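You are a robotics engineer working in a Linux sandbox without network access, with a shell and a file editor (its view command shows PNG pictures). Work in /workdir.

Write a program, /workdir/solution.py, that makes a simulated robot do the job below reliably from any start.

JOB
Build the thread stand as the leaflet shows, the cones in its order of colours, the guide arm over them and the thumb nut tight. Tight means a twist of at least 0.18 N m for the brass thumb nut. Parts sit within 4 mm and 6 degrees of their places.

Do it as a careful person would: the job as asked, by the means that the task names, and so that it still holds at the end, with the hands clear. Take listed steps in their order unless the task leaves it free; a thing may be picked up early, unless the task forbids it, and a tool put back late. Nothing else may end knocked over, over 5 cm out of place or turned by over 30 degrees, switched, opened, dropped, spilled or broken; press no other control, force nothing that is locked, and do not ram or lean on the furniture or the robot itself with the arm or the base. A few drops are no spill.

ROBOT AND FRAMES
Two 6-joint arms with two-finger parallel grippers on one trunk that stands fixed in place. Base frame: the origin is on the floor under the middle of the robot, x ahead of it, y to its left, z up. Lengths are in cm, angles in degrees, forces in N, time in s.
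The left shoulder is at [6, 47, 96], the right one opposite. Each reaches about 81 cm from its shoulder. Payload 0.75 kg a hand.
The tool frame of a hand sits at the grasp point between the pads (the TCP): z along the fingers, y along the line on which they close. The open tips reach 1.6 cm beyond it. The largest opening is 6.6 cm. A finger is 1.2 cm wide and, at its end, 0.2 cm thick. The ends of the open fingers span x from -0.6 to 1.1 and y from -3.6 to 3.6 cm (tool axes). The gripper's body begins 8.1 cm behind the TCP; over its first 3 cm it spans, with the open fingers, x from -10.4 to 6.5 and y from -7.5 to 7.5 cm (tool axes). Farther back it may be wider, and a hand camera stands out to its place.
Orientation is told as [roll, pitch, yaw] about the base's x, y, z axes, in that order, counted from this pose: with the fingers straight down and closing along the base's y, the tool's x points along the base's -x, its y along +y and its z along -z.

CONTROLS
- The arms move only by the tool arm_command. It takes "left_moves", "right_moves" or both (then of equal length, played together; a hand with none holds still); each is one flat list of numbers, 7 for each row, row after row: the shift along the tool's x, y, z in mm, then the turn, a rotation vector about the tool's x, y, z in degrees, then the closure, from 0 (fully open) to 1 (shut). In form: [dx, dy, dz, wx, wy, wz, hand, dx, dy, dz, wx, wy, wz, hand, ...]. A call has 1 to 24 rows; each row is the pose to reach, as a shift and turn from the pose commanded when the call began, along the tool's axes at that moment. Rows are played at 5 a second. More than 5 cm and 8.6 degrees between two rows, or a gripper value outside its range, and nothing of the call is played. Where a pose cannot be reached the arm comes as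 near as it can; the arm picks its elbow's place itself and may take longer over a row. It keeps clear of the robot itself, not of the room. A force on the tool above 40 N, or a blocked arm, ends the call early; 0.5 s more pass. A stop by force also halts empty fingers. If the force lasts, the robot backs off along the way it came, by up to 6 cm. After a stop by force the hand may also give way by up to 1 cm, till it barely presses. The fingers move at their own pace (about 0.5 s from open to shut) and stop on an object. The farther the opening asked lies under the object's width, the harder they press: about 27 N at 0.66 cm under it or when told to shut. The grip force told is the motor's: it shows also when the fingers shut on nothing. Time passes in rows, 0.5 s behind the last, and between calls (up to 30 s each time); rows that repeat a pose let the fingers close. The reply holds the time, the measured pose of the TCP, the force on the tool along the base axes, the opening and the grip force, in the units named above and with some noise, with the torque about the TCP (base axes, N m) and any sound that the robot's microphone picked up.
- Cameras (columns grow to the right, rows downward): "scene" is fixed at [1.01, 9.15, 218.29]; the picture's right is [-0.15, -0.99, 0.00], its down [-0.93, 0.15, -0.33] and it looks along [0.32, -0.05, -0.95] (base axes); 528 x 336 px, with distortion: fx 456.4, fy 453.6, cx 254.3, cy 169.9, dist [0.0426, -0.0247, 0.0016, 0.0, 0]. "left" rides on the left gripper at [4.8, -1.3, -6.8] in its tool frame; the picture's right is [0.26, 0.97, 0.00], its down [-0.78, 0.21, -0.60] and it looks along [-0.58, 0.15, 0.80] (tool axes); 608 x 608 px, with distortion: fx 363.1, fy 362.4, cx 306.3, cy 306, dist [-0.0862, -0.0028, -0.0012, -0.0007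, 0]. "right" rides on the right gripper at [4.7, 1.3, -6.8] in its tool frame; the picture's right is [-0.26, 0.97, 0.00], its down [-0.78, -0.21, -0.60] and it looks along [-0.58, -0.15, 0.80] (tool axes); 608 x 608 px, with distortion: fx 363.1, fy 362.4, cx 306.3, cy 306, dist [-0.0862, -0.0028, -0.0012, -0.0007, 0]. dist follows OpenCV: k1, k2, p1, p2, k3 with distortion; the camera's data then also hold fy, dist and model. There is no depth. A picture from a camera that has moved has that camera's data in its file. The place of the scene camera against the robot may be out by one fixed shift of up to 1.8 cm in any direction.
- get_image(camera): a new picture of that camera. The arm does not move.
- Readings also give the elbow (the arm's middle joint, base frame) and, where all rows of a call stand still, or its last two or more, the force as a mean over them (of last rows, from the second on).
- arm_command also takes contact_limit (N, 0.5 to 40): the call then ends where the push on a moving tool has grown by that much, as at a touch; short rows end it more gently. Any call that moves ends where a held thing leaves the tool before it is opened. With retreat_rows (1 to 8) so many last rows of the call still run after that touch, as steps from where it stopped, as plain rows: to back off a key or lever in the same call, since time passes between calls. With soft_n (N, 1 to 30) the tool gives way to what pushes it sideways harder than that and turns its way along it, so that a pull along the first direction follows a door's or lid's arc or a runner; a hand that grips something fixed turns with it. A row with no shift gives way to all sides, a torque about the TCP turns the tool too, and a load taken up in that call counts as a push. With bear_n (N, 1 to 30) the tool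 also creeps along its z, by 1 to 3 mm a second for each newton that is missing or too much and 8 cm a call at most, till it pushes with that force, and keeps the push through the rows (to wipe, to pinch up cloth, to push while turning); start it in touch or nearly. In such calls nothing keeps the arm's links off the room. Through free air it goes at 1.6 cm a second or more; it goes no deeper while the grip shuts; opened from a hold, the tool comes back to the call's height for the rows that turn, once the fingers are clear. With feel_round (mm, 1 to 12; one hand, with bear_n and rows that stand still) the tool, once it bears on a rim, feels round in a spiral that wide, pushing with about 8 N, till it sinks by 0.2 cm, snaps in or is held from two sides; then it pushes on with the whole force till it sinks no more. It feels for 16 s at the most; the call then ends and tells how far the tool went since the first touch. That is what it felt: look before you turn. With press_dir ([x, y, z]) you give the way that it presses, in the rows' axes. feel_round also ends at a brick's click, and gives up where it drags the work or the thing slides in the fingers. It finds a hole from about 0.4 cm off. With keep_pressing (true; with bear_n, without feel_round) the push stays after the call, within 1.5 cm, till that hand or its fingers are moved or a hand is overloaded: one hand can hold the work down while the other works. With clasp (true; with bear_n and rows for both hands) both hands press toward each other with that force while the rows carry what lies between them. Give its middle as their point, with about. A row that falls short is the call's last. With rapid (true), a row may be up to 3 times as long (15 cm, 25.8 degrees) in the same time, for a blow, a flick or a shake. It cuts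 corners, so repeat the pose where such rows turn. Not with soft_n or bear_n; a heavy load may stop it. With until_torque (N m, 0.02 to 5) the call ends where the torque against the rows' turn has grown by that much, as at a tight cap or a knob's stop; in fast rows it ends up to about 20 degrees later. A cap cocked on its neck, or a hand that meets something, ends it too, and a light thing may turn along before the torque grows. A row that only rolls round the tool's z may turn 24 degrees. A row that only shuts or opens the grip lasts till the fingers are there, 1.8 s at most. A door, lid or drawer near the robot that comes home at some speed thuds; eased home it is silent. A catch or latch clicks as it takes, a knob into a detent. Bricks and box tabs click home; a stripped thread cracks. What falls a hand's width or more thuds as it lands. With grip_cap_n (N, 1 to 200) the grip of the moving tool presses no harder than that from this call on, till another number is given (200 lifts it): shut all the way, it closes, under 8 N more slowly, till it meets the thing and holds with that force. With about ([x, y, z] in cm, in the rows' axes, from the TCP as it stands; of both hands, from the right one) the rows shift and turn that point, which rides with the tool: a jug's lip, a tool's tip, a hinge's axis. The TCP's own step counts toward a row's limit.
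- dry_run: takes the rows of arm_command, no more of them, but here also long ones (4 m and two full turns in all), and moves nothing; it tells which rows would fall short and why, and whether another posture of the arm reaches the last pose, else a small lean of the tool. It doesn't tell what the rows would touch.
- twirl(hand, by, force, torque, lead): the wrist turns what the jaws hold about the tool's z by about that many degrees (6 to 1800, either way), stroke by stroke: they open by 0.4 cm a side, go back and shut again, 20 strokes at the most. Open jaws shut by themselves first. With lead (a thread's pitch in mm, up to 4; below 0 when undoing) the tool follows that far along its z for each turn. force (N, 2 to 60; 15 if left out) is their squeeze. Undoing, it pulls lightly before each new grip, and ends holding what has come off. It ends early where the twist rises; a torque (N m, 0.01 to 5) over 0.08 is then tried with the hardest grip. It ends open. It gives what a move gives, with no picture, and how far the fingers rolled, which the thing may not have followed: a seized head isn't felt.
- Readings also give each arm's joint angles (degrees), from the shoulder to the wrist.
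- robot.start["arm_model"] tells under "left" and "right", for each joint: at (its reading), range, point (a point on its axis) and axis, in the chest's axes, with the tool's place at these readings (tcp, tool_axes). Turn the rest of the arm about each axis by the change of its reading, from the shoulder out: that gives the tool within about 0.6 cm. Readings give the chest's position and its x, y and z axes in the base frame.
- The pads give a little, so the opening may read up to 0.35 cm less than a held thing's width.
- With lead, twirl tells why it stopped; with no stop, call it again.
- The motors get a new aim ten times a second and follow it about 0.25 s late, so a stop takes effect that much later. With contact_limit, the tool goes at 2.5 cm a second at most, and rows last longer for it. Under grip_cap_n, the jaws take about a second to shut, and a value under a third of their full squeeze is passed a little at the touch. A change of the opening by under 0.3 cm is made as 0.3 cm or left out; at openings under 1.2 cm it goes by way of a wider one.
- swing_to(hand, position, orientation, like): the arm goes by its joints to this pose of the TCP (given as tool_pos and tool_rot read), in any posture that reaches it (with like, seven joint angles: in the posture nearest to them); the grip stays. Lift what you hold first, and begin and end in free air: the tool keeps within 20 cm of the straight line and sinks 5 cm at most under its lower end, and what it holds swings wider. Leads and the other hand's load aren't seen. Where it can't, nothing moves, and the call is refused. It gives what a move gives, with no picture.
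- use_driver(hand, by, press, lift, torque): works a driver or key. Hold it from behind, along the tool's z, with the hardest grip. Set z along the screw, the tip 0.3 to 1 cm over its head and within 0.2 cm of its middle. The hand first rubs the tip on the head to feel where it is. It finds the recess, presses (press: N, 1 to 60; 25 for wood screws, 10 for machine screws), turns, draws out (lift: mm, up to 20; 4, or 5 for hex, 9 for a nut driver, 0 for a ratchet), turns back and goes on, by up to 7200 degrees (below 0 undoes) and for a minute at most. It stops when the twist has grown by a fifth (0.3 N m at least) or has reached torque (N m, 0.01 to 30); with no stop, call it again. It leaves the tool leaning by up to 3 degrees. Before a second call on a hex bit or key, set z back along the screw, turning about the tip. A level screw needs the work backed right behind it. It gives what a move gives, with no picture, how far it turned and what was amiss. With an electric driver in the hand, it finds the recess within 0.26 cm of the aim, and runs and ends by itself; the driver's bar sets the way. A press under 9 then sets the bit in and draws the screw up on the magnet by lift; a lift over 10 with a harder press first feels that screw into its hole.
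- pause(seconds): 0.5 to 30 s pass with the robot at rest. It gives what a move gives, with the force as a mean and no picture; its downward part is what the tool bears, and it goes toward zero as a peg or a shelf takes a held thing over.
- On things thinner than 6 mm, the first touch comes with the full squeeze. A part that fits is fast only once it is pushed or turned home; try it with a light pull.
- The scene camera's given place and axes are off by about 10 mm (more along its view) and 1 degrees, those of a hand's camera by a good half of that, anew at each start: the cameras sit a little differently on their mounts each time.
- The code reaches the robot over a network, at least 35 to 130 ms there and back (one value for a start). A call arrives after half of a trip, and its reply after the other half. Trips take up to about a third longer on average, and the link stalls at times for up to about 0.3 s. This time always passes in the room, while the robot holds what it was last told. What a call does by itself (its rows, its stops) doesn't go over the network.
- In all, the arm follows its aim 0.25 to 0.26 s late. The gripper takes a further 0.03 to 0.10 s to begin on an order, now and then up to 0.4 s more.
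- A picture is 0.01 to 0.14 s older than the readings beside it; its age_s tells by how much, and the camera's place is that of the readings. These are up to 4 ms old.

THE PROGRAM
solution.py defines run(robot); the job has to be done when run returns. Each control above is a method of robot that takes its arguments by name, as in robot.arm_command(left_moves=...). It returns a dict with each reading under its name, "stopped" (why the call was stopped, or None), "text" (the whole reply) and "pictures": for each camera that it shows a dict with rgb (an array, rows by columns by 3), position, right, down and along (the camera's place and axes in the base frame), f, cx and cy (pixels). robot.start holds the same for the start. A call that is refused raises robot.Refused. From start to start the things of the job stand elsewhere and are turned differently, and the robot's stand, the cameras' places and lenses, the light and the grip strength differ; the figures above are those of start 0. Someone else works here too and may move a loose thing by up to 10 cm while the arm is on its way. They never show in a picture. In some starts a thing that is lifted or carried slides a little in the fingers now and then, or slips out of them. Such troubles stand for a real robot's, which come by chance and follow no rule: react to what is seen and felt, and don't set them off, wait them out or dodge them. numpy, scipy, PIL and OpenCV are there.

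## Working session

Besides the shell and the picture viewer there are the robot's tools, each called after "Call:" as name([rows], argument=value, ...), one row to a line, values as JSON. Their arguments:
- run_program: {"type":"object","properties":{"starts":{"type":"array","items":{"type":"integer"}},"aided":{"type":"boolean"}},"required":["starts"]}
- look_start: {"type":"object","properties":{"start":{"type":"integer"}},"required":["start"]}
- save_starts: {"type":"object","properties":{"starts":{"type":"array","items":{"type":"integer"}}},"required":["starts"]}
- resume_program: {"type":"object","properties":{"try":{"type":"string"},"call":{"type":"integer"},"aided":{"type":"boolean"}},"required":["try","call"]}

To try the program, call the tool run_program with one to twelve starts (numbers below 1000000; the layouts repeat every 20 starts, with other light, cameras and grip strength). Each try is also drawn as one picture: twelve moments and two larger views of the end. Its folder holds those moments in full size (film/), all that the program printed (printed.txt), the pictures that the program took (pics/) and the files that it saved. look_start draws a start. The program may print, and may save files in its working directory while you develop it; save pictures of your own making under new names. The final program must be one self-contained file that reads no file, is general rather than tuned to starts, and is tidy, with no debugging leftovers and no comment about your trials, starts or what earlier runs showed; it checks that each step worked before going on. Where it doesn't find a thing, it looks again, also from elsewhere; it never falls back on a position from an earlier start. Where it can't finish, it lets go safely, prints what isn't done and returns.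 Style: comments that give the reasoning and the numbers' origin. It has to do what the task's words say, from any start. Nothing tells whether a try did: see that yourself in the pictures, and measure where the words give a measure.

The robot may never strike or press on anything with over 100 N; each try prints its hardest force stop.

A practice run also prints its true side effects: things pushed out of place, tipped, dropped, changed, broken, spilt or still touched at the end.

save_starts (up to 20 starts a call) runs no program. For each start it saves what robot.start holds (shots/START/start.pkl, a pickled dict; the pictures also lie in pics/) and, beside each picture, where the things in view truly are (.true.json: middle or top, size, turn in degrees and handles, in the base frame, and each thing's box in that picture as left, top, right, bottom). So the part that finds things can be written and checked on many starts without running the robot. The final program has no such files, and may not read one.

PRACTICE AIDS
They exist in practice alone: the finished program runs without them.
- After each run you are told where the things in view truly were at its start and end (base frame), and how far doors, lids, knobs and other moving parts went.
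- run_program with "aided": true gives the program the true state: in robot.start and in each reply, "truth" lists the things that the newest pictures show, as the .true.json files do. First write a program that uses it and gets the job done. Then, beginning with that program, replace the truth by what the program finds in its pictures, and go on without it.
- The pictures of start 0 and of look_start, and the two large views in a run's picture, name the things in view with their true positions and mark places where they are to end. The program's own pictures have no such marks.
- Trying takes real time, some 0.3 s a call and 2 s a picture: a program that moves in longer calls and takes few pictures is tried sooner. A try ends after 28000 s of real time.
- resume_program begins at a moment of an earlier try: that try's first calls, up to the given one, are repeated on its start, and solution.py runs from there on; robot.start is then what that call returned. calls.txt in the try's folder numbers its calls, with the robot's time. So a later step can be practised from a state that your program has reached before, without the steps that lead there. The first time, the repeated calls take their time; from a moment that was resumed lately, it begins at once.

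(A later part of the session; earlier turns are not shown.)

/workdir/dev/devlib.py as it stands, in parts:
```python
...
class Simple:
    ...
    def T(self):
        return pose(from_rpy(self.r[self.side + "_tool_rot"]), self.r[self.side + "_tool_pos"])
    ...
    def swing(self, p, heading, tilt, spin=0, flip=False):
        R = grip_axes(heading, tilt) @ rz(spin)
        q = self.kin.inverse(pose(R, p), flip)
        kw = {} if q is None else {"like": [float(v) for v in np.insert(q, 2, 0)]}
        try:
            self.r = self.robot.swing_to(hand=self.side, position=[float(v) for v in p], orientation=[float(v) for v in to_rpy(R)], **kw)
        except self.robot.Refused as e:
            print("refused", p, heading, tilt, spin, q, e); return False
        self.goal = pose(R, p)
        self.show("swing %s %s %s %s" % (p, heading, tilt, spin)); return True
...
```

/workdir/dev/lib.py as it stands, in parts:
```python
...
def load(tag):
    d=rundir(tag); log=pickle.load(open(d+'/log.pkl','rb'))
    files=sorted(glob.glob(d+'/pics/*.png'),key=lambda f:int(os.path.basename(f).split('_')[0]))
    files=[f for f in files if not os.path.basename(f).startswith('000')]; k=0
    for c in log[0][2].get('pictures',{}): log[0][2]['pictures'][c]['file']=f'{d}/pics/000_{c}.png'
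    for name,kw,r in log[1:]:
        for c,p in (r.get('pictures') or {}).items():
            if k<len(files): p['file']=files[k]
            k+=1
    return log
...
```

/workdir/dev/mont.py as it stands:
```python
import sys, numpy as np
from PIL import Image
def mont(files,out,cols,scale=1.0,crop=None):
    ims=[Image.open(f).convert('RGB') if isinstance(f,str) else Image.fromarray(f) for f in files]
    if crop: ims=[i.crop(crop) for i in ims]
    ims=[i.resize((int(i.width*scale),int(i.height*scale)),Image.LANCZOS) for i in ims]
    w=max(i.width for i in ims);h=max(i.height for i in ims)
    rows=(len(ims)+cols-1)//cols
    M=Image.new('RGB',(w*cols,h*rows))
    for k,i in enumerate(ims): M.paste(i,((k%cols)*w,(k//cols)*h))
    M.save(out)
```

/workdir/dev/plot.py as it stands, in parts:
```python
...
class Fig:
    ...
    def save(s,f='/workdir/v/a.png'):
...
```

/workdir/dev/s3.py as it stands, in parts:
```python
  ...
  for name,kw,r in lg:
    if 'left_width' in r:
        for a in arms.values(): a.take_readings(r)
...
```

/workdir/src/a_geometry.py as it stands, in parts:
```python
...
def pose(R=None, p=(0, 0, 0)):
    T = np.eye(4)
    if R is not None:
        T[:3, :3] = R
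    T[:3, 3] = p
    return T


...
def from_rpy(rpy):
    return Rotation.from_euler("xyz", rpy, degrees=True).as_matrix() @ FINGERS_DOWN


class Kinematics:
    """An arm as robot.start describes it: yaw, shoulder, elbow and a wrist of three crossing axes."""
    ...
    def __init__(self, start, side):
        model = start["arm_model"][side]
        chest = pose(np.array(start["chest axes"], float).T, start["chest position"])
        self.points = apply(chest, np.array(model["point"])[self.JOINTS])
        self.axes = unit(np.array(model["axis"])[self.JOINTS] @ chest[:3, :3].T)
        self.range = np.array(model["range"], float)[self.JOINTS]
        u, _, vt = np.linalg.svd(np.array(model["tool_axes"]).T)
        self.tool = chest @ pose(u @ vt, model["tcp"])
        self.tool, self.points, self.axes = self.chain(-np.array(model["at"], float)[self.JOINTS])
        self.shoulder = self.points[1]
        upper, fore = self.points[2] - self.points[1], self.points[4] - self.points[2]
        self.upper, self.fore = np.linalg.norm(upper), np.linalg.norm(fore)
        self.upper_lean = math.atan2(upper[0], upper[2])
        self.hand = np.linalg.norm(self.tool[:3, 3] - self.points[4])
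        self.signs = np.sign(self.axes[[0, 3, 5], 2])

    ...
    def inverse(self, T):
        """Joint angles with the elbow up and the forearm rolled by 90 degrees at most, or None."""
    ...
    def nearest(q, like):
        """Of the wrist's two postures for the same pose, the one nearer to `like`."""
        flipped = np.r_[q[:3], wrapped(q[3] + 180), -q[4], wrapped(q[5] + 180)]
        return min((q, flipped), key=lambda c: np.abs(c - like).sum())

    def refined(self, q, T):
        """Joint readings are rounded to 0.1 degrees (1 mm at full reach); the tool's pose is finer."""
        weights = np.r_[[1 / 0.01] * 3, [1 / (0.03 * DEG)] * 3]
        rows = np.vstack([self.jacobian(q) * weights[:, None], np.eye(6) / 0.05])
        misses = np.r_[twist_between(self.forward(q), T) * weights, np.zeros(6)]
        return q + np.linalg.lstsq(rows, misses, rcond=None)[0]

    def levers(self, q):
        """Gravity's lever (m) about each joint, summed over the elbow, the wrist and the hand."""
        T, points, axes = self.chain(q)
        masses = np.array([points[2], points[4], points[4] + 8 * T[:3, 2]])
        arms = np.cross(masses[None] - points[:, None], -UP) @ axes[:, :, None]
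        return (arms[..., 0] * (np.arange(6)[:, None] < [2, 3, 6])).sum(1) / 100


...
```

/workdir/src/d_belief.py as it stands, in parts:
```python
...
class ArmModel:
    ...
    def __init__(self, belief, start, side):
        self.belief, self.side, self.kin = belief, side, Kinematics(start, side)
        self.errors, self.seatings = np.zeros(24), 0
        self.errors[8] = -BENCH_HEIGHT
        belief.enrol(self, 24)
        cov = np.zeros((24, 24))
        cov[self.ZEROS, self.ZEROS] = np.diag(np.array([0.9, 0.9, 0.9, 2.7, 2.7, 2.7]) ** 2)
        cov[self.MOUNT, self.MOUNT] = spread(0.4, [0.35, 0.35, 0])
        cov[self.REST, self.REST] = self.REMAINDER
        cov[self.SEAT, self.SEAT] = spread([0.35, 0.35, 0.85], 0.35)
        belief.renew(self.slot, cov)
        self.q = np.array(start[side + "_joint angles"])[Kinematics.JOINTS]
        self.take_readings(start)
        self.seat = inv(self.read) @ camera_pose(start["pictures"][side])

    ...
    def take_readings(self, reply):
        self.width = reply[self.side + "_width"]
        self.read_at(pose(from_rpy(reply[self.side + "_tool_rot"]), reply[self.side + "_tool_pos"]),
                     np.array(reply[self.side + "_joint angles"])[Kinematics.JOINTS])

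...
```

View /workdir/v/a.png

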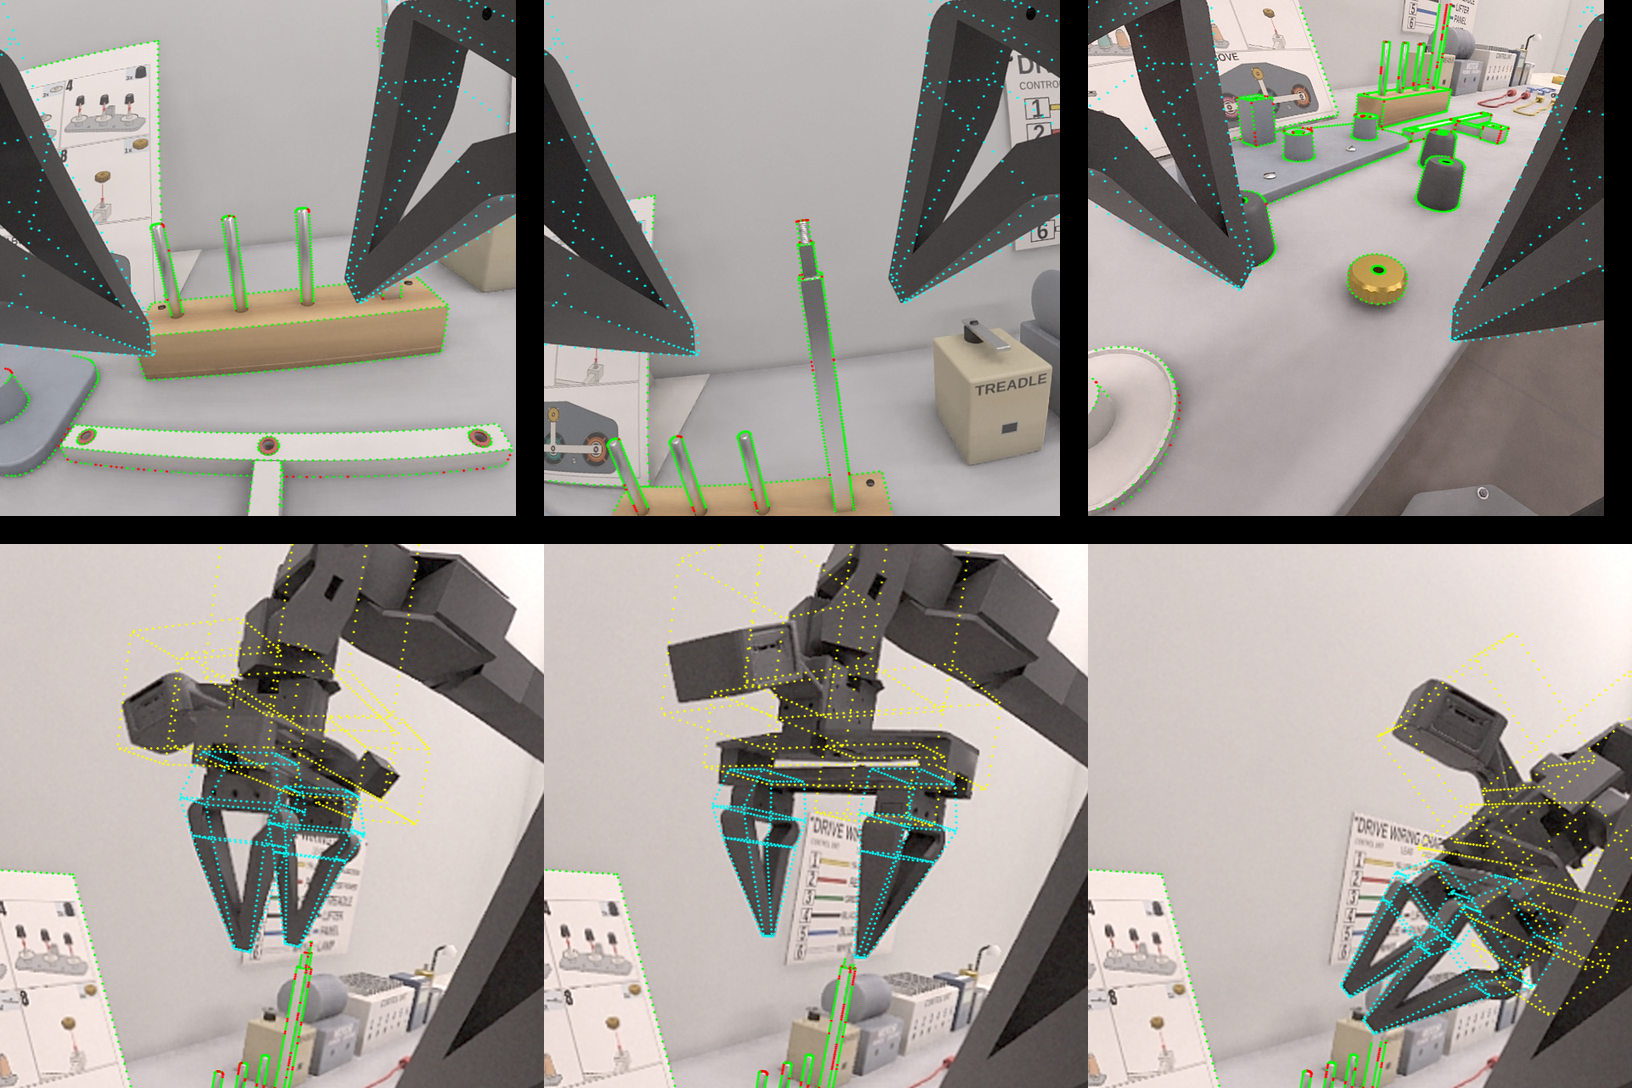

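```bash
cd /workdir/dev; export OMP_NUM_THREADS=1 OPENBLAS_NUM_THREADS=1; cat > s4.py <<'EOF'
from lib import *
rows=[]
for d in sorted(glob.glob('/workdir/runs/00[46]*')):
    log=pickle.load(open(d+'/log.pkl','rb')); start=log[0][2]; K={s:Kinematics(start,s) for s in('left','right')}; prev=start
    Q=lambda r,s:K[s].refined(np.array(r[s+'_joint angles'])[K[s].JOINTS],pose(from_rpy(r[s+'_tool_rot']),r[s+'_tool_pos']))
    for i,(name,kw,r) in enumerate(log[1:]):
        if 'left_width' not in r: continue
        if name=='swing_to':
            s=kw['hand']; q=Q(r,s); qc=K[s].inverse(pose(from_rpy(kw['orientation']),kw['position']))
            if qc is not None:
                qc=K[s].nearest(qc,q)
                if abs(q[4])>15: rows.append((os.path.basename(d)[4:]+s[0],qc-q,q-Q(prev,s),K[s].levers(q),r['clock']-prev['clock']))
        prev=r
G=sorted(set(r[0] for r in rows)); O,M,L=(np.array([r[k] for r in rows]) for k in(1,2,3)); g=np.array([G.index(r[0]) for r in rows])
print(len(rows),L.min(0),L.max(0),np.percentile([r[4] for r in rows],[0,50,100]))
for j in range(6):
    k=np.abs(M[:,j])>1; s=np.sign(M[:,j]); A=np.c_[np.ones(len(s)),L[:,j],s,s*np.abs(L[:,j])][k]; x=np.linalg.solve(A.T@A+1e-4*np.eye(4),A.T@O[k,j]); res=O[k,j]-A@x
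    per=[[res[(g[k]==i)&(s[k]==d)].mean() if ((g[k]==i)&(s[k]==d)).any() else 0 for i in range(len(G))] for d in(1,-1)]
    r2=res-np.array(per)[(s[k]<0).astype(int),g[k]]
    print(j,k.sum(),x,'res %.3f within %.3f'%(res.std(),r2.std())); 
    if j in(0,1,2): print('    ',np.array(per[0]),'\n    ',np.array(per[1]))
EOF
python s4.py; python - <<'EOF'
from PIL import Image
import glob
f=sorted(glob.glob('/workdir/runs/006_start33/film/*'));print(f)
im=Image.open('/workdir/runs/006_start33/film.png');print(im.size); im.resize((im.width*2//3,im.height*2//3)).save('/workdir/v/a.png')
EOF
```

```text
210 [ 0.    0.19  0.47 -0.05 -0.03 -0.  ] [0.   1.44 0.63 0.04 0.05 0.  ] [1.  1.8 3. ]
0 202 [-0.01  0.    0.18  0.  ] res 0.107 within 0.090
     [ 0.01  0.02 -0.03 -0.03  0.03  0.07  0.06  0.01 -0.03 -0.04  0.06 -0.03 -0.01 -0.04  0.01 -0.04 -0.01  0.  ] 
     [ 0.11  0.13 -0.   -0.07 -0.03 -0.03 -0.05  0.01 -0.05 -0.14 -0.11 -0.15  0.02 -0.02  0.01 -0.    0.04  0.04]
1 196 [-0.07 -1.19  0.55  0.58] res 0.142 within 0.121
     [-0.02 -0.12  0.12  0.04 -0.13 -0.05 -0.03  0.1  -0.02 -0.    0.1   0.06  0.18 -0.13 -0.01 -0.07  0.02  0.13] 
     [-0.    0.01  0.03 -0.04  0.01  0.11 -0.01 -0.17 -0.1   0.06 -0.04  0.1   0.05  0.04 -0.02  0.05 -0.01 -0.04]
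2 199 [-0.12 -0.36  0.59 -0.09] res 0.233 within 0.196
     [-0.01 -0.03 -0.03  0.1   0.09 -0.07  0.11  0.14 -0.   -0.04 -0.1  -0.03 -0.   -0.02  0.06 -0.07  0.08 -0.09] 
     [ 0.1   0.23 -0.2  -0.15  0.25  0.11 -0.04 -0.17  0.15 -0.02 -0.06 -0.1  -0.34  0.18 -0.15  0.16 -0.18 -0.05]
3 185 [ 0.03 -5.48  0.18  3.81] res 0.205 within 0.190
4 202 [-0.05 -2.48  0.28  1.28] res 0.200 within 0.180
5 210 [ 0.01 -0.62  0.32  0.44] res 0.237 within 0.218
['/workdir/runs/006_start33/film/00_0s.png', '/workdir/runs/006_start33/film/01_6s.png', '/workdir/runs/006_start33/film/02_11s.png', '/workdir/runs/006_start33/film/03_11s.png', '/workdir/runs/006_start33/film/04_17s.png', '/workdir/runs/006_start33/film/05_23s.png', '/workdir/runs/006_start33/film/06_28s.png', '/workdir/runs/006_start33/film/07_34s.png', '/workdir/runs/006_start33/film/08_40s.png', '/workdir/runs/006_start33/film/09_40s.png', '/workdir/runs/006_start33/film/10_46s.png', '/workdir/runs/006_start33/film/11_46s.png']
(1280, 1000)
```

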